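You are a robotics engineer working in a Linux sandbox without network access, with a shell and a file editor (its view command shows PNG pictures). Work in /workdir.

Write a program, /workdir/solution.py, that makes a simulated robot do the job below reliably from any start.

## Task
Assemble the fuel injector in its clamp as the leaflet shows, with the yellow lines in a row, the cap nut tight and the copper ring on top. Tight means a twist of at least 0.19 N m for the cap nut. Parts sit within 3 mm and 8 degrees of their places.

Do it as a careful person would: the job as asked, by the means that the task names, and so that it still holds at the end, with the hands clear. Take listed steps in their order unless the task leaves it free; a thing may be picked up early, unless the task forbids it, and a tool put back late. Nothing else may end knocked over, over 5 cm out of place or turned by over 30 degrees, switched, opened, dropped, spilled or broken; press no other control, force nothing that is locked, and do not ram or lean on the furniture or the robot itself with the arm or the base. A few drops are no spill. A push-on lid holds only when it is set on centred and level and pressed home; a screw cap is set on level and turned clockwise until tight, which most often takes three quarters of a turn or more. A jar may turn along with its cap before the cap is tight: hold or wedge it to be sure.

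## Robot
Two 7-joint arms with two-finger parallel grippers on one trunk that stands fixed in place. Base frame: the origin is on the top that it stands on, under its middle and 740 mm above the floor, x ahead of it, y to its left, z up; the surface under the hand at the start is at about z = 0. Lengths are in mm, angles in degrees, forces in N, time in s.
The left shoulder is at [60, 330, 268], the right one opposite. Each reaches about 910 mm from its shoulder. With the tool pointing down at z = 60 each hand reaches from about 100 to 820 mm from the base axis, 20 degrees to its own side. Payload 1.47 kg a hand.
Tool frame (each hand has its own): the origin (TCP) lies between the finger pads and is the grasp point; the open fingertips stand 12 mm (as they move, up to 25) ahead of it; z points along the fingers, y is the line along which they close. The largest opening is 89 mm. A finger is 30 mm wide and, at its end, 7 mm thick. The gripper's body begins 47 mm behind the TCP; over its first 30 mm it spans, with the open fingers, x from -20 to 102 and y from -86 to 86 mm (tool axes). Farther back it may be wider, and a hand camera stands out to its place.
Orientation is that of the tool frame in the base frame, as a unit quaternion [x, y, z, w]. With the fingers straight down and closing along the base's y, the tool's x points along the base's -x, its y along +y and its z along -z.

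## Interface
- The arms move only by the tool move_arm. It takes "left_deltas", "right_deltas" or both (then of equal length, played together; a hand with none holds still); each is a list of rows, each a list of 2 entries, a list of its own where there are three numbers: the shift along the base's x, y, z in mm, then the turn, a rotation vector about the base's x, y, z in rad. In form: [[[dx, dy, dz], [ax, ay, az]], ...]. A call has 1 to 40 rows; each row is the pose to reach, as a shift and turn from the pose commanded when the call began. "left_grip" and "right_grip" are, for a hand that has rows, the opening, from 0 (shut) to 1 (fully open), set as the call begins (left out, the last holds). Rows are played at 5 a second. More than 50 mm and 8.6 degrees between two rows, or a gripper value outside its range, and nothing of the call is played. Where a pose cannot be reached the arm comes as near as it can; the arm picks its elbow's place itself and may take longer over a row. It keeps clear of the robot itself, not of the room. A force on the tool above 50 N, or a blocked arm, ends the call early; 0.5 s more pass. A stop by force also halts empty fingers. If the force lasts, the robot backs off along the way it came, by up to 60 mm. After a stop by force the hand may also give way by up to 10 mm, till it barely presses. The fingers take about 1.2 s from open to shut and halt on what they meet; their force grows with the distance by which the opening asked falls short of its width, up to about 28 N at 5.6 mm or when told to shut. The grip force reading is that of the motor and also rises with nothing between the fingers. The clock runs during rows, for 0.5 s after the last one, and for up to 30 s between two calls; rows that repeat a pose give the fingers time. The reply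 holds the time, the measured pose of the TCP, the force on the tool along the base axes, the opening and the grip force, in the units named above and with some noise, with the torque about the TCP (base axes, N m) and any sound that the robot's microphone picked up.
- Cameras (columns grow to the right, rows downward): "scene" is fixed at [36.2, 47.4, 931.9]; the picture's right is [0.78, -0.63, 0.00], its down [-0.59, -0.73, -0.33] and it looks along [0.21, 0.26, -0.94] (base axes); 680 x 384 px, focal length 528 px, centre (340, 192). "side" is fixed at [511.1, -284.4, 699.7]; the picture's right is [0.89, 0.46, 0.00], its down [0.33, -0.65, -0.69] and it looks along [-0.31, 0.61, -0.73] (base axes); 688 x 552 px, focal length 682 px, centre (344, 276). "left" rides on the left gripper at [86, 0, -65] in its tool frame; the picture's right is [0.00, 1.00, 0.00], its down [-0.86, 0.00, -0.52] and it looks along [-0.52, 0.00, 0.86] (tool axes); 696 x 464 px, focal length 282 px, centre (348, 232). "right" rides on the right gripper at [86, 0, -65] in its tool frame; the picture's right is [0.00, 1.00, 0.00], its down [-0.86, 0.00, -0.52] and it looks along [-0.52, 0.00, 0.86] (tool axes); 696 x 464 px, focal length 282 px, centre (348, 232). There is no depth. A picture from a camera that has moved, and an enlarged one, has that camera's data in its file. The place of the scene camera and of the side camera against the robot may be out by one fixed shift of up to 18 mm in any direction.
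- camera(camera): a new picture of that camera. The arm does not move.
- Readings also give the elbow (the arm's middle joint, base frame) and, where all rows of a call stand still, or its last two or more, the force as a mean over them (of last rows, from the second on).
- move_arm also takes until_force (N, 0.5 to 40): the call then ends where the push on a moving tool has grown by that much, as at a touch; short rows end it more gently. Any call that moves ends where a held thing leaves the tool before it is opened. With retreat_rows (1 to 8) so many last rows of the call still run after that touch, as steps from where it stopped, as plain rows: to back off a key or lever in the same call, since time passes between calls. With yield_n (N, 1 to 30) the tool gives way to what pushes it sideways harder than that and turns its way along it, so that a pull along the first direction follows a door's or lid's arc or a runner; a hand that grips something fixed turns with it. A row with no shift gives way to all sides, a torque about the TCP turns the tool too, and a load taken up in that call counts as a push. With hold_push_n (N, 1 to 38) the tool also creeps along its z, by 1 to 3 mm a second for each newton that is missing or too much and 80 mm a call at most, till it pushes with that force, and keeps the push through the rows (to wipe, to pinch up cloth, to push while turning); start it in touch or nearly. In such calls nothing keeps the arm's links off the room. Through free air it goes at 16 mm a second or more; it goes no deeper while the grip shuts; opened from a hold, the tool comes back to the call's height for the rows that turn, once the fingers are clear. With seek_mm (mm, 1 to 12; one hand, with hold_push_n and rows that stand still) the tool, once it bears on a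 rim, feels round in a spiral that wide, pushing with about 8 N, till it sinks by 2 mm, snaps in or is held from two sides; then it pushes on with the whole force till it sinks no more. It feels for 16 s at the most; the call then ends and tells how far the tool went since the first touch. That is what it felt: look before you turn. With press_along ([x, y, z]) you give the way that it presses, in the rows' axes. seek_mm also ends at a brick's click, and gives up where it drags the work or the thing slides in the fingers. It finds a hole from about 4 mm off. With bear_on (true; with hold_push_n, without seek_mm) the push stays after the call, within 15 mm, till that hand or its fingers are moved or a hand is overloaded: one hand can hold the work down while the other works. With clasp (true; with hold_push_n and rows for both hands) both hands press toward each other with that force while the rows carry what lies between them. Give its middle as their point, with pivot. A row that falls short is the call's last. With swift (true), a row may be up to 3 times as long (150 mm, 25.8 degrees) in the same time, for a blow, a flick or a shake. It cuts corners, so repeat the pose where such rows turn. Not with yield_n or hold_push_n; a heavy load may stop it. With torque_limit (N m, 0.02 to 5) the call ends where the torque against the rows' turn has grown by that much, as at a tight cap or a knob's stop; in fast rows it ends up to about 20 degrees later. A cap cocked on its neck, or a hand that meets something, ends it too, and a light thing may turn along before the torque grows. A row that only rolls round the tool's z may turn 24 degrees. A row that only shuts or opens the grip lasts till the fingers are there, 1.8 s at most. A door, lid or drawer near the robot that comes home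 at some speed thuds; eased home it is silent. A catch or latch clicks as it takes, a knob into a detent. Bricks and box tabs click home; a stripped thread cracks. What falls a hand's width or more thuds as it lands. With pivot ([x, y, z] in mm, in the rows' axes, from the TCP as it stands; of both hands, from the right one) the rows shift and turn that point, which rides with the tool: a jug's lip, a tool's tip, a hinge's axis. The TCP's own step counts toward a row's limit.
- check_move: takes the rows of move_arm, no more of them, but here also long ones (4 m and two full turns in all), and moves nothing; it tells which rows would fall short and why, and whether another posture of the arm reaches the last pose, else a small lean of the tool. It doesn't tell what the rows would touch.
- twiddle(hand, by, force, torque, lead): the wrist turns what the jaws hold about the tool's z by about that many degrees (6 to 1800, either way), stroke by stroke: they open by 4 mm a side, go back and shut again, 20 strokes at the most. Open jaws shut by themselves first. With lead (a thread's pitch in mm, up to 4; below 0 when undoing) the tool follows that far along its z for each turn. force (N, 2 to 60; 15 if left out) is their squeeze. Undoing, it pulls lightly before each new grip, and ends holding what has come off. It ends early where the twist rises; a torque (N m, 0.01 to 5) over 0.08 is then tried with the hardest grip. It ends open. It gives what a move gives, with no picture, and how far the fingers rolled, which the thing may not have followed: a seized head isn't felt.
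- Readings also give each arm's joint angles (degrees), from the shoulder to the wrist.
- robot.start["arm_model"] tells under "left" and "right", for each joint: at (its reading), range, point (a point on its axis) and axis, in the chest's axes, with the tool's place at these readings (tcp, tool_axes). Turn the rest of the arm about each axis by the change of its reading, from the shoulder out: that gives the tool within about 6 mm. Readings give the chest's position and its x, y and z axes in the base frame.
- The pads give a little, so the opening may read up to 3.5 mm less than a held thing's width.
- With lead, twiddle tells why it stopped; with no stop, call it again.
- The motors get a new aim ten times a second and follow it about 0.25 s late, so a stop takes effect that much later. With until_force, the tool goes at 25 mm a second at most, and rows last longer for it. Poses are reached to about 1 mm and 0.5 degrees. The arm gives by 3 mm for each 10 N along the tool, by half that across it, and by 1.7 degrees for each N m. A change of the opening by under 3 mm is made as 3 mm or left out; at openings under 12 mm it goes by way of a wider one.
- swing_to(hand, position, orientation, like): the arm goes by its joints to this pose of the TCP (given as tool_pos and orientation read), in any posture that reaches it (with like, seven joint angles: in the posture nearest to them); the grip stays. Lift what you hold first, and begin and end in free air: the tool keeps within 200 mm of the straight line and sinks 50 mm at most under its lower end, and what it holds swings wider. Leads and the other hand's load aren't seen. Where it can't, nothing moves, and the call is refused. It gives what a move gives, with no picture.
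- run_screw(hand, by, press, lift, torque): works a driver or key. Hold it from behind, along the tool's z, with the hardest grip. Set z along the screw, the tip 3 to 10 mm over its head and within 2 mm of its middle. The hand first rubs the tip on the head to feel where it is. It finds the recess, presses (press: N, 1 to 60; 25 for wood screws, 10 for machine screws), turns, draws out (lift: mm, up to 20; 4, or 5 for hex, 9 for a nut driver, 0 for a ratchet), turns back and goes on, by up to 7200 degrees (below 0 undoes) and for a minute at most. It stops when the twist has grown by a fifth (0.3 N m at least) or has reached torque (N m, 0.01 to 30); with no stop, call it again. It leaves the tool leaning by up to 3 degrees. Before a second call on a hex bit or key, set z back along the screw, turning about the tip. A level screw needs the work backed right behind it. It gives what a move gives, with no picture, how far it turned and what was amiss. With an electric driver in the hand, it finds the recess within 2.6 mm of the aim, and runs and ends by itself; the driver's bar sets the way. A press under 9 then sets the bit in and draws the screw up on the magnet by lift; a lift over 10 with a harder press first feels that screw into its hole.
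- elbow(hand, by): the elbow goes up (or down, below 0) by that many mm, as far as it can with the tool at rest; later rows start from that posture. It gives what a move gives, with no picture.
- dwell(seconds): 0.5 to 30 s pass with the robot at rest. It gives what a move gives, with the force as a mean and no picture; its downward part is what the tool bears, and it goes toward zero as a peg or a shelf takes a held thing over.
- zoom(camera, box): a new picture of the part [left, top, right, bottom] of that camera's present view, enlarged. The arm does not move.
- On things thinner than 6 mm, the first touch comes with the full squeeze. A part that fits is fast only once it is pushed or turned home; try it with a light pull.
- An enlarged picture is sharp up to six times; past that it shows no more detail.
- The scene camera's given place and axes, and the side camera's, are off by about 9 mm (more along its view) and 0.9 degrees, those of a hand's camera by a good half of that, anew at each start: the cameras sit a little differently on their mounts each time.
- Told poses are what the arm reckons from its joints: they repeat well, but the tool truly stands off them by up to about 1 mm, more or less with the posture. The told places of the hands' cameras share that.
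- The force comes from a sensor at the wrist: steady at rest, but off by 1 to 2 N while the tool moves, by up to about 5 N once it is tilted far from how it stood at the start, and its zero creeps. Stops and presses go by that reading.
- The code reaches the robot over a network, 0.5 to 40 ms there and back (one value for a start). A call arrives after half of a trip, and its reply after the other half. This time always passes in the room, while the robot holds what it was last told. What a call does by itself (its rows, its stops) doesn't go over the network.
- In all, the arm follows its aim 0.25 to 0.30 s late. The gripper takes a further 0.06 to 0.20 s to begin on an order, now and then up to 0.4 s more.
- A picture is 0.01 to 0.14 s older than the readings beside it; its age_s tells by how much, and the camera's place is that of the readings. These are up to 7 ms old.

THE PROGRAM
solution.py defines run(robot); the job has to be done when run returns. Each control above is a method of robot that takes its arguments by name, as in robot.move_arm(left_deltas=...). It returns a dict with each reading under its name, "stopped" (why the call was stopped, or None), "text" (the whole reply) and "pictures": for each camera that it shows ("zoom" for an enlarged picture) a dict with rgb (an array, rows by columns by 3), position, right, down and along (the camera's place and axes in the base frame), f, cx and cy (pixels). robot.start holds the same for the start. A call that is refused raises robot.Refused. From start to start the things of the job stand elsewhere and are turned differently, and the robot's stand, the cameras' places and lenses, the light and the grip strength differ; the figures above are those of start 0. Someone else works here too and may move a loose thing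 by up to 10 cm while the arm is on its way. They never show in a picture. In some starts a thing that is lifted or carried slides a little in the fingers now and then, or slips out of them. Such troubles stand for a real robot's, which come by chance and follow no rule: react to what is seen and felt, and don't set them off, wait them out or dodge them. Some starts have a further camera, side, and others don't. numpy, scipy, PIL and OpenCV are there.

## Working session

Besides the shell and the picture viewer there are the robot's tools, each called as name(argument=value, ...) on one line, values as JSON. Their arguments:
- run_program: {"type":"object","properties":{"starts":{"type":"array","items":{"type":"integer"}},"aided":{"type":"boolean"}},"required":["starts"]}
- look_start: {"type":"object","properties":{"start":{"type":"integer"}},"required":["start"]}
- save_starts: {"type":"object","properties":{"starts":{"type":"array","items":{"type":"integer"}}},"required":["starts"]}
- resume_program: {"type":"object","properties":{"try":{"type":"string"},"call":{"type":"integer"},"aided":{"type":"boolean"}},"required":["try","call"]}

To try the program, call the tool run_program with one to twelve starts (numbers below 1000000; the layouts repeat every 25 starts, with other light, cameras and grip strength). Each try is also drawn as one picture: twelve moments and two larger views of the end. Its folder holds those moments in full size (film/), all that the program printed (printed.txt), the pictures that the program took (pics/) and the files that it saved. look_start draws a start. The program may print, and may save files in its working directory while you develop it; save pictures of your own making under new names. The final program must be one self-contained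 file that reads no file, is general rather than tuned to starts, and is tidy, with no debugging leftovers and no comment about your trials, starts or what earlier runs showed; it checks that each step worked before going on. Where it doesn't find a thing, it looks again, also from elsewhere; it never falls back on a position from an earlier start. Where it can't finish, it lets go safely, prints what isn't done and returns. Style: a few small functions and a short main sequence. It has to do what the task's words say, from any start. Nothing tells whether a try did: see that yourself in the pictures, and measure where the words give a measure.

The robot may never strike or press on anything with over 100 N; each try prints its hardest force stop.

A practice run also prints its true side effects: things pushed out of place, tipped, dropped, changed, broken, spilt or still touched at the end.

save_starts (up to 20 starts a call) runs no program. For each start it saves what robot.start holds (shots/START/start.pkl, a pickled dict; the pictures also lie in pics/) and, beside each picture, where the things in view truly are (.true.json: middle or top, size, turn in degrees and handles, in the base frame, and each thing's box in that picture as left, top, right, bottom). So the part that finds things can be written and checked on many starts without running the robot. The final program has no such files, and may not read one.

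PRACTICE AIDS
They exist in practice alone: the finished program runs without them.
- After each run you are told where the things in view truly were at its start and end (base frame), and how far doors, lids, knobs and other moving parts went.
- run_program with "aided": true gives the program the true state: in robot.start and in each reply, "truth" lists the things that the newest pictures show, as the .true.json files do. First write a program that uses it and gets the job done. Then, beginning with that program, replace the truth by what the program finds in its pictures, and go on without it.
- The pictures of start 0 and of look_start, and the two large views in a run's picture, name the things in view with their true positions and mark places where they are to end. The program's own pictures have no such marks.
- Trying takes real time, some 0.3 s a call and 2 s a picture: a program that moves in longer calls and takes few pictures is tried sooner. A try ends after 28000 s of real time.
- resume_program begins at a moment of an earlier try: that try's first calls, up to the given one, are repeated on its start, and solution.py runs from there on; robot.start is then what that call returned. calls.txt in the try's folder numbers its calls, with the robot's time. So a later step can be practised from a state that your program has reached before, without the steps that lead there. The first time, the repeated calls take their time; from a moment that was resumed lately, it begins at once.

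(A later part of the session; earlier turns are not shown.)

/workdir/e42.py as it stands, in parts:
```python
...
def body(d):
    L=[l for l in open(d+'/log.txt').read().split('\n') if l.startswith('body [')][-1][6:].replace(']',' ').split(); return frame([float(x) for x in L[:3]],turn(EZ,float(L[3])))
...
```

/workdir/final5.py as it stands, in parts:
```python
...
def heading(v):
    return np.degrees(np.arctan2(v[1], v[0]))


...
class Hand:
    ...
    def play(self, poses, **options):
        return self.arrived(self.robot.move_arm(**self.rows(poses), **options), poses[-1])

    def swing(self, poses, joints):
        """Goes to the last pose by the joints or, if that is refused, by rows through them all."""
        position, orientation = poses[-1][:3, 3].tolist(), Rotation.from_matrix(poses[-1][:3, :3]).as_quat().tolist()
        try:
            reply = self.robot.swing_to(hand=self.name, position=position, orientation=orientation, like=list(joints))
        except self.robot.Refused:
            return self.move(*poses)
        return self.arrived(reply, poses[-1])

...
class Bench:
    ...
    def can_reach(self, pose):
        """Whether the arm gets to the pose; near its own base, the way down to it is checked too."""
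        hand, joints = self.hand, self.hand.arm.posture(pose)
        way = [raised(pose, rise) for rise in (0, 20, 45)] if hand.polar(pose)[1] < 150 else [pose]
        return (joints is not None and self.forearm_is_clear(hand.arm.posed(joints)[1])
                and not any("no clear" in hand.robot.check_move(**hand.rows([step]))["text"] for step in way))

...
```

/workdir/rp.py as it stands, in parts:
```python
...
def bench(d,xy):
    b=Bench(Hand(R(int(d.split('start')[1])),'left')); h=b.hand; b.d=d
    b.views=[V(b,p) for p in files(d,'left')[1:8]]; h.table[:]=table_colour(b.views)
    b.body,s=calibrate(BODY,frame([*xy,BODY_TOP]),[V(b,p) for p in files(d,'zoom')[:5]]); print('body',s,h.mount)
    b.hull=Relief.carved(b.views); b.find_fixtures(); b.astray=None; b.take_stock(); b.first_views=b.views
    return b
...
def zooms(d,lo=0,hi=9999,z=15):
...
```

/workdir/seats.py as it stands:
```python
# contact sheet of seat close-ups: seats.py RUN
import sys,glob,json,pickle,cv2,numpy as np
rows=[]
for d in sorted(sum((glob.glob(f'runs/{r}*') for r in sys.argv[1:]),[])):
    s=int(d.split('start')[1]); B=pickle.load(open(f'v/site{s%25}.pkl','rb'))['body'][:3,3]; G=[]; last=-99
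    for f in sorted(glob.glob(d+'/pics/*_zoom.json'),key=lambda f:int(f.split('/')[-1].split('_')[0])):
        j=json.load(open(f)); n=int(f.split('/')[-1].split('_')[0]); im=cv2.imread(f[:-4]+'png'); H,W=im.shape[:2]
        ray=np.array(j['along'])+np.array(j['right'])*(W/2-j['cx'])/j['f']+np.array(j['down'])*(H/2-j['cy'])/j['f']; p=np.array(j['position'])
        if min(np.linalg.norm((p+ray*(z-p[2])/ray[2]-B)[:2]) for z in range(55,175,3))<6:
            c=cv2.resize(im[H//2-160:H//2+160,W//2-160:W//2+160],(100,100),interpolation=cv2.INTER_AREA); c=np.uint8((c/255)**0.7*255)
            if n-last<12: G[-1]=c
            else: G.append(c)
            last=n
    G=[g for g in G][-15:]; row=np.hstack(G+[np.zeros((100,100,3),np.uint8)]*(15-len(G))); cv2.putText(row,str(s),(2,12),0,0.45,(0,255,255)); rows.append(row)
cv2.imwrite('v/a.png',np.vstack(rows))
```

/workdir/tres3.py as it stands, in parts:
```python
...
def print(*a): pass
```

run_program(starts=[5001,5003,5008,5011,5016,5022])

```text
start 5001: the program ran to its end; ended at 795 s after 549 calls; force stops 0; side effects: none; picture: runs/069_start5001/film.png
truly, at the start (base frame, mm): spacer sleeve middle [153.0, 518.0, 7.0], turned -5.0 degrees; spring middle [333.0, 474.0, 32.0], turned -28.0 degrees; thrust piece middle [180.0, 209.0, 10.0], turned -27.0 degrees; dowel pin middle [297.0, 480.0, 19.0], turned -87.0 degrees; stop disc middle [212.0, 507.0, 6.0], turned 14.0 degrees; nozzle needle middle [291.0, 580.0, 31.0], turned -87.0 degrees; nozzle middle [363.0, 339.0, 30.0], turned 133.0 degrees; copper ring middle [265.0, 224.0, 18.0], turned -93.0 degrees; cap nut middle [183.0, 364.0, 22.0], turned 23.0 degrees; valve bonnet middle [331.0, -77.0, 23.0], turned -84.0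 degrees; corroded disc middle [445.0, -106.0, 37.0], turned -84.0 degrees; injector leaflet middle [520.0, 256.0, 133.0], turned -85.0 degrees; ring peg middle [265.0, 224.0, 11.0], turned -93.0 degrees; new disc middle [335.0, -213.0, 37.0], turned -84.0 degrees
truly, at the end (base frame, mm): spring middle [269.0, 329.0, 73.0], turned -28.0 degrees; thrust piece middle [268.0, 328.0, 90.0], turned 25.0 degrees; dowel pin middle [266.0, 316.0, 105.0], turned -112.0 degrees; nozzle needle middle [270.0, 328.0, 127.0], turned -117.0 degrees; nozzle middle [270.0, 329.0, 142.0], turned -84.0 degrees; copper ring middle [270.0, 329.0, 144.0], turned -39.0 degrees; cap nut middle [269.0, 328.0, 112.0], turned -176.0 degrees; ring peg middle [265.0, 224.0, 11.0], turned -93.0 degrees; injector leaflet middle [520.0, 256.0, 133.0], turned -85.0 degrees; parts holder middle [322.0, 532.0, 14.0], turned -87.0 degrees; new disc middle [335.0, -213.0, 37.0], turned -84.0 degrees; scrap tray middle [384.0, -590.0, 15.0], turned -84.0 degrees; valve leaflet middle [635.0, -358.0, 133.0], turned -84.0 degrees
The injector is assembled and its cap nut is tight.

start 5003: the program ran to its end; ended at 825 s after 515 calls; force stops 0; side effects: none; picture: runs/069_start5003/film.png
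truly, at the start (base frame, mm): spacer sleeve middle [160.0, 461.0, 7.0], turned 106.0 degrees; spring middle [301.0, 700.0, 8.0], turned 112.0 degrees; thrust piece middle [286.0, 409.0, 10.0], turned -94.0 degrees; stop disc middle [52.0, 523.0, 6.0], turned -162.0 degrees; nozzle needle middle [211.0, 654.0, 31.0], turned -80.0 degrees; nozzle middle [24.0, 418.0, 30.0], turned 137.0 degrees; copper ring middle [173.0, 135.0, 18.0], turned -83.0 degrees; cap nut middle [294.0, 241.0, 22.0], turned -154.0 degrees; corroded disc middle [366.0, -47.0, 37.0], turned -86.0 degrees; valve bonnet middle [254.0, -14.0, 23.0], turned -86.0 degrees; new disc middle [252.0, -149.0, 37.0], turned -86.0 degrees; valve leaflet middle [546.0, -306.0, 133.0], turned -86.0 degrees; ring peg middle [173.0, 135.0, 11.0], turned -83.0 degrees; parts holder middle [248.0, 610.0, 14.0], turned -80.0 degrees
truly, at the end (base frame, mm): spacer sleeve middle [209.0, 393.0, 51.0], turned 15.0 degrees; spring middle [208.0, 394.0, 73.0], turned -140.0 degrees; thrust piece middle [208.0, 394.0, 90.0], turned -90.0 degrees; stop disc middle [208.0, 394.0, 106.0], turned -87.0 degrees; nozzle needle middle [209.0, 394.0, 127.0], turned -122.0 degrees; nozzle middle [209.0, 394.0, 142.0], turned -89.0 degrees; copper ring middle [208.0, 394.0, 144.0], turned 4.0 degrees; cap nut middle [208.0, 394.0, 112.0], turned -23.0 degrees; injector leaflet middle [458.0, 435.0, 133.0], turned -87.0 degrees; parts holder middle [248.0, 610.0, 14.0], turned -80.0 degrees; valve leaflet middle [546.0, -306.0, 133.0], turned -86.0 degrees; scrap tray middle [286.0, -528.0, 15.0], turned -86.0 degrees; ring peg middle [173.0, 135.0, 11.0], turned -83.0 degrees; new disc middle [252.0, -149.0, 37.0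], turned -86.0 degrees
The stop disc: it slipped out of the fingers.
The injector is assembled and its cap nut is tight.

start 5008: the program ran to its end; ended at 643 s after 448 calls; force stops 0; side effects: none; picture: runs/069_start5008/film.png
truly, at the start (base frame, mm): spacer sleeve middle [256.0, 577.0, 8.0], turned 24.0 degrees; spring middle [256.0, 361.0, 16.0], turned -98.0 degrees; thrust piece middle [376.0, 314.0, 10.0], turned 115.0 degrees; dowel pin middle [286.0, 491.0, 19.0], turned -87.0 degrees; dowel pin middle [288.0, 441.0, 19.0], turned -87.0 degrees; stop disc middle [330.0, 88.0, 6.0], turned -49.0 degrees; nozzle needle middle [283.0, 541.0, 31.0], turned -87.0 degrees; nozzle middle [274.0, 153.0, 30.0], turned -61.0 degrees; copper ring middle [189.0, 44.0, 18.0], turned -80.0 degrees; cap nut middle [163.0, 279.0, 22.0], turned -85.0 degrees; valve leaflet middle [494.0, -471.0, 133.0], turned -98.0 degrees; corroded disc middle [370.0, -180.0, 37.0], turned -98.0 degrees; valve bonnet middle [267.0, -125.0, 23.0], turned -98.0 degrees; parts holder middle [314.0, 492.0, 14.0], turned -87.0 degrees
truly, at the end (base frame, mm): spacer sleeve middle [304.0, 284.0, 51.0], turned 37.0 degrees; spring middle [304.0, 284.0, 73.0], turned -84.0 degrees; thrust piece middle [304.0, 283.0, 90.0], turned 25.0 degrees; dowel pin middle [298.0, 272.0, 105.0], turned -126.0 degrees; stop disc middle [304.0, 283.0, 106.0], turned -98.0 degrees; nozzle needle middle [304.0, 283.0, 127.0], turned -140.0 degrees; nozzle middle [304.0, 283.0, 142.0], turned -97.0 degrees; copper ring middle [305.0, 284.0, 144.0], turned -27.0 degrees; cap nut middle [304.0, 283.0, 112.0], turned -168.0 degrees; injector leaflet middle [506.0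, 308.0, 133.0], turned -97.0 degrees; valve leaflet middle [494.0, -471.0, 133.0], turned -98.0 degrees; parts holder middle [314.0, 492.0, 14.0], turned -87.0 degrees; new disc middle [238.0, -258.0, 37.0], turned -98.0 degrees; ring peg middle [189.0, 44.0, 11.0], turned -80.0 degrees; corroded disc middle [370.0, -180.0, 37.0], turned -98.0 degrees; scrap tray middle [194.0, -635.0, 15.0], turned -98.0 degrees
The injector is assembled and its cap nut is tight.

start 5011: the program ran to its end; ended at 656 s after 432 calls; force stops 0; side effects: none; picture: runs/069_start5011/film.png
truly, at the start (base frame, mm): spacer sleeve middle [311.0, 250.0, 17.0], turned 70.0 degrees; spring middle [322.0, 355.0, 16.0], turned -29.0 degrees; thrust piece middle [186.0, 300.0, 10.0], turned 111.0 degrees; dowel pin middle [416.0, 494.0, 19.0], turned -101.0 degrees; dowel pin middle [406.0, 445.0, 19.0], turned -101.0 degrees; stop disc middle [291.0, 4.0, 6.0], turned 34.0 degrees; nozzle needle middle [426.0, 543.0, 31.0], turned -101.0 degrees; nozzle middle [380.0, 144.0, 30.0], turned 104.0 degrees; copper ring middle [185.0, 178.0, 18.0], turned -105.0 degrees; cap nut middle [436.0, -46.0, 22.0], turned -34.0 degrees; parts holder middle [443.0, 488.0, 14.0], turned -101.0 degrees; injector leaflet middle [598.0, 247.0, 133.0], turned -105.0 degrees; valve bonnet middle [292.0, -129.0, 23.0], turned -103.0 degrees; corroded disc middle [391.0, -193.0, 37.0], turned -103.0 degrees
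truly, at the end (base frame, mm): spacer sleeve middle [364.0, 274.0, 51.0], turned -104.0 degrees; spring middle [364.0, 274.0, 73.0], turned -152.0 degrees; thrust piece middle [364.0, 275.0, 90.0], turned 133.0 degrees; dowel pin middle [363.0, 287.0, 105.0], turned -144.0 degrees; dowel pin middle [357.0, 264.0, 105.0], turned -130.0 degrees; stop disc middle [364.0, 275.0, 106.0], turned -103.0 degrees; nozzle needle middle [364.0, 275.0, 127.0], turned -143.0 degrees; nozzle middle [364.0, 275.0, 142.0], turned -104.0 degrees; copper ring middle [364.0, 275.0, 144.0], turned -73.0 degrees; cap nut middle [364.0, 275.0, 112.0], turned -73.0 degrees; injector leaflet middle [598.0, 247.0, 133.0], turned -105.0 degrees; valve leaflet middle [490.0, -493.0, 133.0], turned -103.0 degrees; ring peg middle [185.0, 178.0, 11.0], turned -105.0 degrees; parts holder middle [443.0, 488.0, 14.0], turned -101.0 degrees; new disc middle [252.0, -259.0, 37.0], turned -103.0 degrees; corroded disc middle [391.0, -193.0, 37.0], turned -103.0 degrees
The injector is assembled and its cap nut is tight.

start 5016: the program ran to its end; ended at 648 s after 438 calls; force stops 0; side effects: none; picture: runs/069_start5016/film.png
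truly, at the start (base frame, mm): spacer sleeve middle [496.0, 532.0, 7.0], turned -2.0 degrees; spring middle [522.0, 210.0, 16.0], turned -96.0 degrees; thrust piece middle [512.0, 90.0, 10.0], turned -39.0 degrees; dowel pin middle [313.0, 410.0, 19.0], turned -126.0 degrees; dowel pin middle [283.0, 370.0, 19.0], turned -126.0 degrees; stop disc middle [515.0, 258.0, 6.0], turned 102.0 degrees; nozzle needle middle [342.0, 451.0, 31.0], turned -126.0 degrees; nozzle middle [369.0, 117.0, 30.0], turned 100.0 degrees; copper ring middle [256.0, 11.0, 18.0], turned -132.0 degrees; cap nut middle [269.0, 130.0, 22.0], turned 154.0 degrees; parts holder middle [335.0, 394.0, 14.0], turned -126.0 degrees; injector leaflet middle [648.0, 124.0, 133.0], turned -99.0 degrees; ring peg middle [256.0, 11.0, 11.0], turned -132.0 degrees; valve bonnet middle [345.0, -174.0, 23.0], turned -100.0 degrees; corroded disc middle [447.0, -232.0, 37.0], turned -100.0 degrees
truly, at the end (base frame, mm): spacer sleeve middle [393.0, 234.0, 51.0], turned -58.0 degrees; spring middle [393.0, 233.0, 73.0], turned -47.0 degrees; thrust piece middle [394.0, 234.0, 90.0], turned 23.0 degrees; dowel pin middle [391.0, 246.0, 105.0], turned -151.0 degrees; dowel pin middle [387.0, 222.0, 105.0], turned -151.0 degrees; stop disc middle [394.0, 234.0, 106.0], turned -99.0 degrees; nozzle needle middle [393.0, 234.0, 127.0], turned -165.0 degrees; nozzle middle [393.0, 233.0, 142.0], turned -98.0 degrees; copper ring middle [394.0, 233.0, 144.0], turned -84.0 degrees; cap nut middle [393.0, 234.0, 112.0], turned -94.0 degrees; parts holder middle [335.0, 394.0, 14.0], turned -126.0 degrees; injector leaflet middle [648.0, 124.0, 133.0], turned -99.0 degrees; new disc middle [313.0, -306.0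, 37.0], turned -100.0 degrees; ring peg middle [256.0, 11.0, 11.0], turned -132.0 degrees; valve leaflet middle [564.0, -525.0, 133.0], turned -100.0 degrees; corroded disc middle [447.0, -232.0, 37.0], turned -100.0 degrees
The injector is assembled and its cap nut is tight.

start 5022: the program ran to its end; ended at 639 s after 431 calls; force stops 0; side effects: none; picture: runs/069_start5022/film.png
truly, at the start (base frame, mm): spacer sleeve middle [363.0, 455.0, 7.0], turned -161.0 degrees; spring middle [176.0, 433.0, 16.0], turned 6.0 degrees; thrust piece middle [344.0, 586.0, 10.0], turned 33.0 degrees; dowel pin middle [274.0, 451.0, 19.0], turned -92.0 degrees; dowel pin middle [273.0, 401.0, 19.0], turned -92.0 degrees; stop disc middle [296.0, 180.0, 6.0], turned 63.0 degrees; nozzle needle middle [276.0, 501.0, 31.0], turned -92.0 degrees; nozzle middle [410.0, 31.0, 30.0], turned 146.0 degrees; copper ring middle [379.0, 193.0, 18.0], turned -115.0 degrees; cap nut middle [191.0, 270.0, 22.0], turned 128.0 degrees; valve bonnet middle [355.0, -117.0, 23.0], turned -84.0 degrees; ring peg middle [379.0, 193.0, 11.0], turned -115.0 degrees; corroded disc middle [468.0, -145.0, 37.0], turned -84.0 degrees; injector leaflet middle [543.0, 308.0, 133.0], turned -79.0 degrees; new disc middle [359.0, -252.0, 37.0], turned -84.0 degrees
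truly, at the end (base frame, mm): spacer sleeve middle [291.0, 289.0, 51.0], turned -169.0 degrees; spring middle [292.0, 288.0, 73.0], turned -45.0 degrees; thrust piece middle [292.0, 288.0, 90.0], turned -21.0 degrees; dowel pin middle [287.0, 300.0, 105.0], turned -116.0 degrees; dowel pin middle [289.0, 276.0, 105.0], turned -100.0 degrees; stop disc middle [292.0, 289.0, 106.0], turned -84.0 degrees; nozzle needle middle [292.0, 289.0, 127.0], turned -161.0 degrees; nozzle middle [292.0, 289.0, 142.0], turned -84.0 degrees; copper ring middle [292.0, 289.0, 144.0], turned -93.0 degrees; cap nut middle [292.0, 289.0, 112.0], turned -138.0 degrees; ring peg middle [379.0, 193.0, 11.0], turned -115.0 degrees; injector leaflet middle [543.0, 308.0, 133.0], turned -79.0 degrees; parts holder middle [302.0, 450.0, 14.0], turned -92.0 degrees; new disc middle [359.0, -252.0, 37.0], turned -84.0 degrees; scrap tray middle [409.0, -629.0, 15.0], turned -84.0 degrees; valve leaflet middle [659.0, -397.0, 133.0], turned -84.0 degrees
The injector is assembled and its cap nut is tight.
```

```bash
cd /workdir; python seats.py 069
```

```text
(no output)
```

View /workdir/v/a.png

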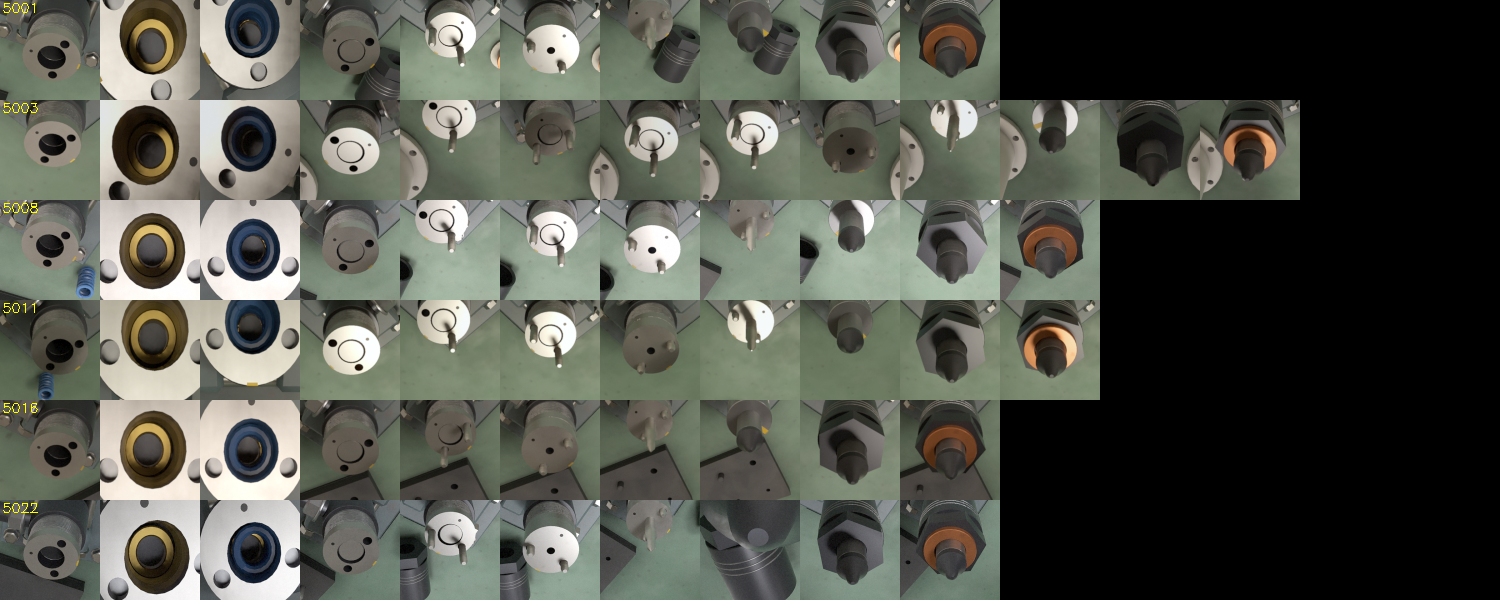

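run_program(starts=[5002,5007,5009,5014,5019,5023])

```text
start 5002: the program ran to its end; ended at 631 s after 433 calls; force stops 0; side effects: none; picture: runs/070_start5002/film.png
truly, at the start (base frame, mm): spacer sleeve middle [331.0, 503.0, 7.0], turned 90.0 degrees; spring middle [232.0, 384.0, 16.0], turned 73.0 degrees; thrust piece middle [193.0, 140.0, 10.0], turned -82.0 degrees; dowel pin middle [356.0, 346.0, 19.0], turned -100.0 degrees; dowel pin middle [348.0, 297.0, 19.0], turned -100.0 degrees; stop disc middle [400.0, 67.0, 6.0], turned 54.0 degrees; nozzle needle middle [364.0, 395.0, 31.0], turned -100.0 degrees; nozzle middle [434.0, 141.0, 30.0], turned -60.0 degrees; copper ring middle [135.0, 58.0, 18.0], turned -55.0 degrees; cap nut middle [151.0, -79.0, 22.0], turned -110.0 degrees; parts holder middle [384.0, 341.0, 14.0], turned -100.0 degrees; injector leaflet middle [574.0, 178.0, 133.0], turned -90.0 degrees; ring peg middle [135.0, 58.0, 11.0], turned -55.0 degrees; valve bonnet middle [339.0, -222.0, 23.0], turned -91.0 degrees; corroded disc middle [448.0, -264.0, 37.0], turned -91.0 degrees
truly, at the end (base frame, mm): spacer sleeve middle [328.0, 189.0, 51.0], turned 31.0 degrees; spring middle [327.0, 189.0, 73.0], turned 31.0 degrees; thrust piece middle [327.0, 189.0, 90.0], turned -50.0 degrees; dowel pin middle [323.0, 200.0, 105.0], turned -101.0 degrees; dowel pin middle [323.0, 176.0, 105.0], turned -100.0 degrees; stop disc middle [327.0, 188.0, 106.0], turned -92.0 degrees; nozzle needle middle [327.0, 188.0, 127.0], turned -147.0 degrees; nozzle middle [327.0, 188.0, 142.0], turned -91.0 degrees; copper ring middle [327.0, 188.0, 144.0], turned -13.0 degrees; cap nut middle [327.0, 188.0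, 112.0], turned -134.0 degrees; injector leaflet middle [574.0, 178.0, 133.0], turned -90.0 degrees; parts holder middle [384.0, 341.0, 14.0], turned -100.0 degrees; new disc middle [326.0, -357.0, 37.0], turned -91.0 degrees; ring peg middle [135.0, 58.0, 11.0], turned -55.0 degrees; valve bonnet middle [339.0, -222.0, 23.0], turned -91.0 degrees; corroded disc middle [448.0, -264.0, 37.0], turned -91.0 degrees
The injector is assembled and its cap nut is tight.

start 5007: the program ran to its end; ended at 708 s after 481 calls; force stops 0; side effects: none; picture: runs/070_start5007/film.png
truly, at the start (base frame, mm): spacer sleeve middle [268.0, 526.0, 8.0], turned -75.0 degrees; spring middle [127.0, 520.0, 16.0], turned -101.0 degrees; thrust piece middle [255.0, 651.0, 10.0], turned -27.0 degrees; dowel pin middle [185.0, 484.0, 19.0], turned -76.0 degrees; stop disc middle [164.0, 254.0, 6.0], turned 133.0 degrees; nozzle needle middle [161.0, 581.0, 31.0], turned -76.0 degrees; nozzle middle [321.0, 471.0, 30.0], turned 84.0 degrees; copper ring middle [94.0, 223.0, 18.0], turned -42.0 degrees; cap nut middle [430.0, 200.0, 22.0], turned -20.0 degrees; valve bonnet middle [359.0, -24.0, 23.0], turned -76.0 degrees; corroded disc middle [475.0, -37.0, 37.0], turned -76.0 degrees; new disc middle [381.0, -158.0, 37.0], turned -76.0 degrees; parts holder middle [200.0, 539.0, 14.0], turned -76.0 degrees; ring peg middle [94.0, 223.0, 11.0], turned -42.0 degrees
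truly, at the end (base frame, mm): spacer sleeve middle [241.0, 369.0, 51.0], turned -81.0 degrees; spring middle [241.0, 368.0, 73.0], turned -141.0 degrees; thrust piece middle [241.0, 369.0, 90.0], turned -76.0 degrees; stop disc middle [242.0, 369.0, 106.0], turned -82.0 degrees; nozzle needle middle [242.0, 369.0, 127.0], turned -143.0 degrees; nozzle middle [242.0, 369.0, 142.0], turned -87.0 degrees; copper ring middle [242.0, 369.0, 144.0], turned 48.0 degrees; cap nut middle [242.0, 369.0, 112.0], turned -69.0 degrees; parts holder middle [200.0, 539.0, 14.0], turned -76.0 degrees; injector leaflet middle [461.0, 537.0, 133.0], turned -73.0 degrees; ring peg middle [94.0, 223.0, 11.0], turned -42.0 degrees; scrap tray middle [481.0, -524.0, 15.0], turned -76.0 degrees; new disc middle [381.0, -158.0, 37.0], turned -76.0 degrees
The injector is assembled and its cap nut is tight.

start 5009: the program ran to its end; ended at 1289 s after 830 calls; force stops 0; side effects: none; picture: runs/070_start5009/film.png
truly, at the start (base frame, mm): spacer sleeve middle [351.0, 423.0, 23.0], turned -97.0 degrees; spring middle [395.0, 352.0, 16.0], turned 79.0 degrees; thrust piece middle [239.0, 329.0, 10.0], turned 114.0 degrees; dowel pin middle [302.0, 457.0, 19.0], turned -78.0 degrees; dowel pin middle [313.0, 408.0, 19.0], turned -78.0 degrees; stop disc middle [130.0, 147.0, 6.0], turned -94.0 degrees; nozzle needle middle [291.0, 506.0, 31.0], turned -78.0 degrees; nozzle middle [276.0, 89.0, 30.0], turned 147.0 degrees; copper ring middle [109.0, 74.0, 18.0], turned -97.0 degrees; cap nut middle [210.0, 180.0, 22.0], turned 18.0 degrees; parts holder middle [330.0, 463.0, 14.0], turned -78.0 degrees; injector leaflet middle [556.0, 320.0, 133.0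], turned -86.0 degrees; valve bonnet middle [327.0, -166.0, 23.0], turned -86.0 degrees; corroded disc middle [439.0, -197.0, 37.0], turned -86.0 degrees
truly, at the end (base frame, mm): spacer sleeve middle [275.0, 241.0, 51.0], turned -108.0 degrees; spring middle [276.0, 241.0, 73.0], turned 82.0 degrees; thrust piece middle [275.0, 241.0, 90.0], turned 42.0 degrees; dowel pin middle [270.0, 253.0, 105.0], turned -102.0 degrees; dowel pin middle [272.0, 229.0, 105.0], turned -89.0 degrees; stop disc middle [275.0, 241.0, 106.0], turned -86.0 degrees; nozzle needle middle [276.0, 241.0, 127.0], turned -131.0 degrees; nozzle middle [275.0, 241.0, 142.0], turned -86.0 degrees; copper ring middle [275.0, 242.0, 144.0], turned -32.0 degrees; cap nut middle [275.0, 241.0, 112.0], turned 125.0 degrees; injector leaflet middle [556.0, 320.0, 133.0], turned -86.0 degrees; new disc middle [327.0, -301.0, 37.0], turned -86.0 degrees; parts holder middle [330.0, 463.0, 14.0], turned -78.0 degrees; ring peg middle [109.0, 74.0, 11.0], turned -97.0 degrees; corroded disc middle [439.0, -197.0, 37.0], turned -86.0 degrees; valve leaflet middle [623.0, -454.0, 133.0], turned -86.0 degrees
The thrust piece: it does not show in its seat.
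The thrust piece: it was not found.
The thrust piece: it was not found.
The thrust piece: the fingers could not get round it.
The injector is assembled and its cap nut is tight.

start 5014: the program ran to its end; ended at 664 s after 466 calls; force stops 0; side effects: none; picture: runs/070_start5014/film.png
truly, at the start (base frame, mm): spacer sleeve middle [399.0, 160.0, 7.0], turned 16.0 degrees; spring middle [390.0, 200.0, 16.0], turned -169.0 degrees; thrust piece middle [326.0, 319.0, 20.0], turned 161.0 degrees; dowel pin middle [291.0, 478.0, 19.0], turned -133.0 degrees; dowel pin middle [257.0, 441.0, 19.0], turned -133.0 degrees; stop disc middle [209.0, 316.0, 6.0], turned -38.0 degrees; nozzle needle middle [325.0, 514.0, 31.0], turned -133.0 degrees; nozzle middle [417.0, 365.0, 30.0], turned 170.0 degrees; copper ring middle [377.0, 89.0, 18.0], turned -115.0 degrees; cap nut middle [295.0, 131.0, 22.0], turned -152.0 degrees; ring peg middle [377.0, 89.0, 11.0], turned -115.0 degrees; valve bonnet middle [285.0, -149.0, 23.0], turned -101.0 degrees; corroded disc middle [386.0, -209.0, 37.0], turned -101.0 degrees
truly, at the end (base frame, mm): spacer sleeve middle [341.0, 258.0, 51.0], turned 48.0 degrees; spring middle [341.0, 258.0, 73.0], turned -139.0 degrees; thrust piece middle [341.0, 258.0, 90.0], turned 64.0 degrees; dowel pin middle [339.0, 270.0, 105.0], turned -174.0 degrees; dowel pin middle [334.0, 247.0, 105.0], turned -175.0 degrees; stop disc middle [341.0, 258.0, 106.0], turned -101.0 degrees; nozzle needle middle [340.0, 258.0, 127.0], turned -175.0 degrees; nozzle middle [341.0, 258.0, 142.0], turned -102.0 degrees; copper ring middle [341.0, 258.0, 144.0], turned -95.0 degrees; cap nut middle [341.0, 258.0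, 112.0], turned -119.0 degrees; ring peg middle [377.0, 89.0, 11.0], turned -115.0 degrees; injector leaflet middle [614.0, 285.0, 133.0], turned -99.0 degrees; parts holder middle [312.0, 459.0, 14.0], turned -133.0 degrees; valve leaflet middle [497.0, -504.0, 133.0], turned -101.0 degrees; new disc middle [250.0, -280.0, 37.0], turned -101.0 degrees; corroded disc middle [386.0, -209.0, 37.0], turned -101.0 degrees
The injector is assembled and its cap nut is tight.

start 5019: the program ran to its end; ended at 1064 s after 707 calls; force stops 0; side effects: none; picture: runs/070_start5019/film.png
truly, at the start (base frame, mm): spacer sleeve middle [416.0, 442.0, 7.0], turned -83.0 degrees; spring middle [176.0, 543.0, 16.0], turned -42.0 degrees; thrust piece middle [213.0, 154.0, 10.0], turned -123.0 degrees; dowel pin middle [288.0, 504.0, 19.0], turned -110.0 degrees; dowel pin middle [271.0, 457.0, 19.0], turned -110.0 degrees; stop disc middle [338.0, 204.0, 6.0], turned 159.0 degrees; nozzle needle middle [305.0, 551.0, 31.0], turned -110.0 degrees; nozzle middle [288.0, 146.0, 30.0], turned 76.0 degrees; copper ring middle [245.0, 59.0, 18.0], turned -67.0 degrees; cap nut middle [171.0, 383.0, 22.0], turned 129.0 degrees; ring peg middle [245.0, 59.0, 11.0], turned -67.0 degrees; valve bonnet middle [283.0, -95.0, 23.0], turned -94.0 degrees; corroded disc middle [390.0, -142.0, 37.0], turned -94.0 degrees; injector leaflet middle [556.0, 288.0, 133.0], turned -91.0 degrees; new disc middle [265.0, -230.0, 37.0], turned -94.0 degrees
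truly, at the end (base frame, mm): thrust piece middle [288.0, 315.0, 90.0], turned -82.0 degrees; dowel pin middle [285.0, 327.0, 105.0], turned -158.0 degrees; stop disc middle [289.0, 315.0, 106.0], turned -92.0 degrees; nozzle needle middle [288.0, 315.0, 127.0], turned -156.0 degrees; nozzle middle [289.0, 315.0, 142.0], turned -91.0 degrees; copper ring middle [288.0, 315.0, 144.0], turned 38.0 degrees; cap nut middle [289.0, 315.0, 112.0], turned 14.0 degrees; parts holder middle [314.0, 494.0, 14.0], turned -110.0 degrees; injector leaflet middle [556.0, 288.0, 133.0], turned -91.0 degrees; valve leaflet middle [537.0, -422.0, 133.0], turned -94.0 degrees; ring peg middle [245.0, 59.0, 11.0], turned -67.0 degrees; new disc middle [265.0, -230.0, 37.0], turned -94.0 degrees; scrap tray middle [251.0, -609.0, 15.0], turned -94.0 degrees; corroded disc middle [390.0, -142.0, 37.0], turned -94.0 degrees
The nozzle: it was not found.
The nozzle: it slipped out of the fingers.
The copper ring: it slipped out of the fingers.
The injector is assembled and its cap nut is tight.

start 5023: the program ran to its end; ended at 903 s after 587 calls; force stops 0; side effects: none; picture: runs/070_start5023/film.png
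truly, at the start (base frame, mm): spacer sleeve middle [128.0, 544.0, 7.0], turned 2.0 degrees; spring middle [249.0, 181.0, 16.0], turned 19.0 degrees; thrust piece middle [367.0, 510.0, 10.0], turned 32.0 degrees; dowel pin middle [201.0, 466.0, 19.0], turned -87.0 degrees; dowel pin middle [203.0, 417.0, 19.0], turned -87.0 degrees; stop disc middle [366.0, 156.0, 6.0], turned -86.0 degrees; nozzle needle middle [198.0, 516.0, 31.0], turned -87.0 degrees; nozzle middle [360.0, 408.0, 30.0], turned 43.0 degrees; copper ring middle [172.0, 146.0, 18.0], turned -50.0 degrees; cap nut middle [197.0, 273.0, 22.0], turned -9.0 degrees; corroded disc middle [460.0, -122.0, 37.0], turned -82.0 degrees; valve bonnet middle [345.0, -97.0, 23.0], turned -82.0 degrees; new disc middle [354.0, -233.0, 37.0], turned -82.0 degrees
truly, at the end (base frame, mm): spacer sleeve middle [270.0, 306.0, 51.0], turned -61.0 degrees; spring middle [270.0, 306.0, 73.0], turned 66.0 degrees; thrust piece middle [270.0, 306.0, 90.0], turned 53.0 degrees; dowel pin middle [264.0, 317.0, 105.0], turned -123.0 degrees; dowel pin middle [267.0, 294.0, 105.0], turned -110.0 degrees; stop disc middle [270.0, 306.0, 106.0], turned -82.0 degrees; nozzle needle middle [270.0, 306.0, 127.0], turned -154.0 degrees; nozzle middle [270.0, 306.0, 142.0], turned -82.0 degrees; copper ring middle [269.0, 306.0, 144.0], turned 4.0 degrees; cap nut middle [270.0, 306.0, 112.0], turned 71.0 degrees; parts holder middle [228.0, 468.0, 14.0], turned -87.0 degrees; ring peg middle [169.0, 145.0, 11.0], turned -50.0 degrees; injector leaflet middle [523.0, 419.0, 133.0], turned -82.0 degrees; new disc middle [354.0, -233.0, 37.0], turned -82.0 degrees; scrap tray middle [416.0, -608.0, 15.0], turned -82.0 degrees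; valve leaflet middle [659.0, -367.0, 133.0], turned -82.0 degrees
The thrust piece: it is no longer where it was.
The cap nut: it slipped out of the fingers.
The injector is assembled and its cap nut is tight.
```

```bash
cd /workdir; cat seats.py; python - <<'EOF'
from rp import *
b=bench('070_start5007',(241,369)); print(b.body[:3,3],heading(b.body[:3,0])+90-360)
zooms('070_start5007',215,600,110)
EOF
awk '$1>=385' runs/070_start5007/calls.txt | sed 's/ s / /; s/move_arm/m/; s/swing_to/S/; s/check_move/c/' | tr '\n' ';'
```

```text
# contact sheet of seat close-ups: seats.py RUN
import sys,glob,json,pickle,cv2,numpy as np
rows=[]
for d in sorted(sum((glob.glob(f'runs/{r}*') for r in sys.argv[1:]),[])):
    s=int(d.split('start')[1]); B=pickle.load(open(f'v/site{s%25}.pkl','rb'))['body'][:3,3]; G=[]; last=-99
    for f in sorted(glob.glob(d+'/pics/*_zoom.json'),key=lambda f:int(f.split('/')[-1].split('_')[0])):
        j=json.load(open(f)); n=int(f.split('/')[-1].split('_')[0]); im=cv2.imread(f[:-4]+'png'); H,W=im.shape[:2]
        ray=np.array(j['along'])+np.array(j['right'])*(W/2-j['cx'])/j['f']+np.array(j['down'])*(H/2-j['cy'])/j['f']; p=np.array(j['position'])
        if min(np.linalg.norm((p+ray*(z-p[2])/ray[2]-B)[:2]) for z in range(55,175,3))<6:
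            c=cv2.resize(im[H//2-160:H//2+160,W//2-160:W//2+160],(100,100),interpolation=cv2.INTER_AREA); c=np.uint8((c/255)**0.7*255)
            if n-last<12: G[-1]=c
            else: G.append(c)
            last=n
    G=[g for g in G][-15:]; row=np.hstack(G+[np.zeros((100,100,3),np.uint8)]*(15-len(G))); cv2.putText(row,str(s),(2,12),0,0.45,(0,255,255)); rows.append(row)
cv2.imwrite('v/a.png',np.vstack(rows))
body 0.9678134928372091 [-3.52 -0.47 -5.96 -0.35 -0.26  0.16]
[241.9  369.28 100.4 ] -436.29519803575477
230 z254 [234 357] | 234 z254 [241 350] | 237 z198 [162 575] | 242 z198 [216 542] | 248 z136 [207 592] | 319 z253 [229 379] | 324 z254 [235 373] | 327 z254 [242 363] | 331 z254 [236 369] | 334 z181 [195 185] | 338 z182 [239 243] | 348 z70 [206  86] | 368 z246 [245 368] | 372 z246 [240 366] | 375 z210 [197 594] | 379 z209 [147 617] | 386 z158 [176 634] | 400 z287 [232 345] | 405 z287 [218 380] | 408 z209 [357 457] | 412 z208 [333 507] | 418 z162 [315 523] | 435 z306 [207 385] | 439 z306 [225 334] | 442 z200 [464 219] | 447 z200 [441 162] | 456 z189 [432 202] | 485 z276 [223 376] | 489 z276 [235 352] | 493 z193 [142 165] | 497 z193 [ 79 148] | 505 z79 [138  70] | 521 z279 [234 349] | 525 z280 [222 377] | 
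385 465.1 S;386 466.4 S;387 467.7 m;388 469.7 m;389 471.3 m;390 472.2 m;391 473.8 m;392 475.3 S;393 476.1 m;394 477.6 m;395 477.6 zoom;396 479.6 S;397 481.1 S;398 481.8 m;399 481.8 zoom;400 484.1 S;401 484.8 m;402 484.8 zoom;403 486.9 S;404 488.3 S;405 489.1 m;406 489.1 zoom;407 492.4 m;408 493.3 c;409 493.3 c;410 495.4 S;411 497.3 S;412 499.2 S;413 500.2 S;414 500.9 m;415 500.9 zoom;416 504.8 m;417 505.6 m;418 506.4 m;419 508.3 m;420 509.5 m;421 510.7 m;422 512.6 S;423 514.5 S;424 515.9 S;425 517.3 m;426 519.2 m;427 523.8 m;428 526.9 m;429 527.9 m;430 529.8 m;431 530.8 m;432 532.8 S;433 533.5 m;434 536.1 m;435 606.0 twiddle;436 655.8 twiddle;437 657.9 m;438 659.8 S;439 660.6 m;440 661.9 m;441 661.9 zoom;442 664.0 S;443 665.4 S;444 666.1 m;445 666.1 zoom;446 668.3 S;447 669.6 S;448 670.4 m;449 670.4 zoom;450 672.5 S;451 673.9 S;452 674.6 m;453 674.6 zoom;454 676.2 m;455 678.0 c;456 678.0 c;457 678.0 c;458 678.0 c;459 679.8 S;460 680.5 m;461 680.5 zoom;462 682.4 m;463 683.7 m;464 684.9 m;465 686.0 m;466 687.8 S;467 689.1 S;468 690.3 m;469 692.2 m;470 695.4 m;471 696.9 m;472 698.3 m;473 700.2 S;474 700.9 m;475 702.5 m;476 702.5 zoom;477 704.5 S;478 705.9 S;479 706.7 m;480 706.7 zoom;481 707.7 m;
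```

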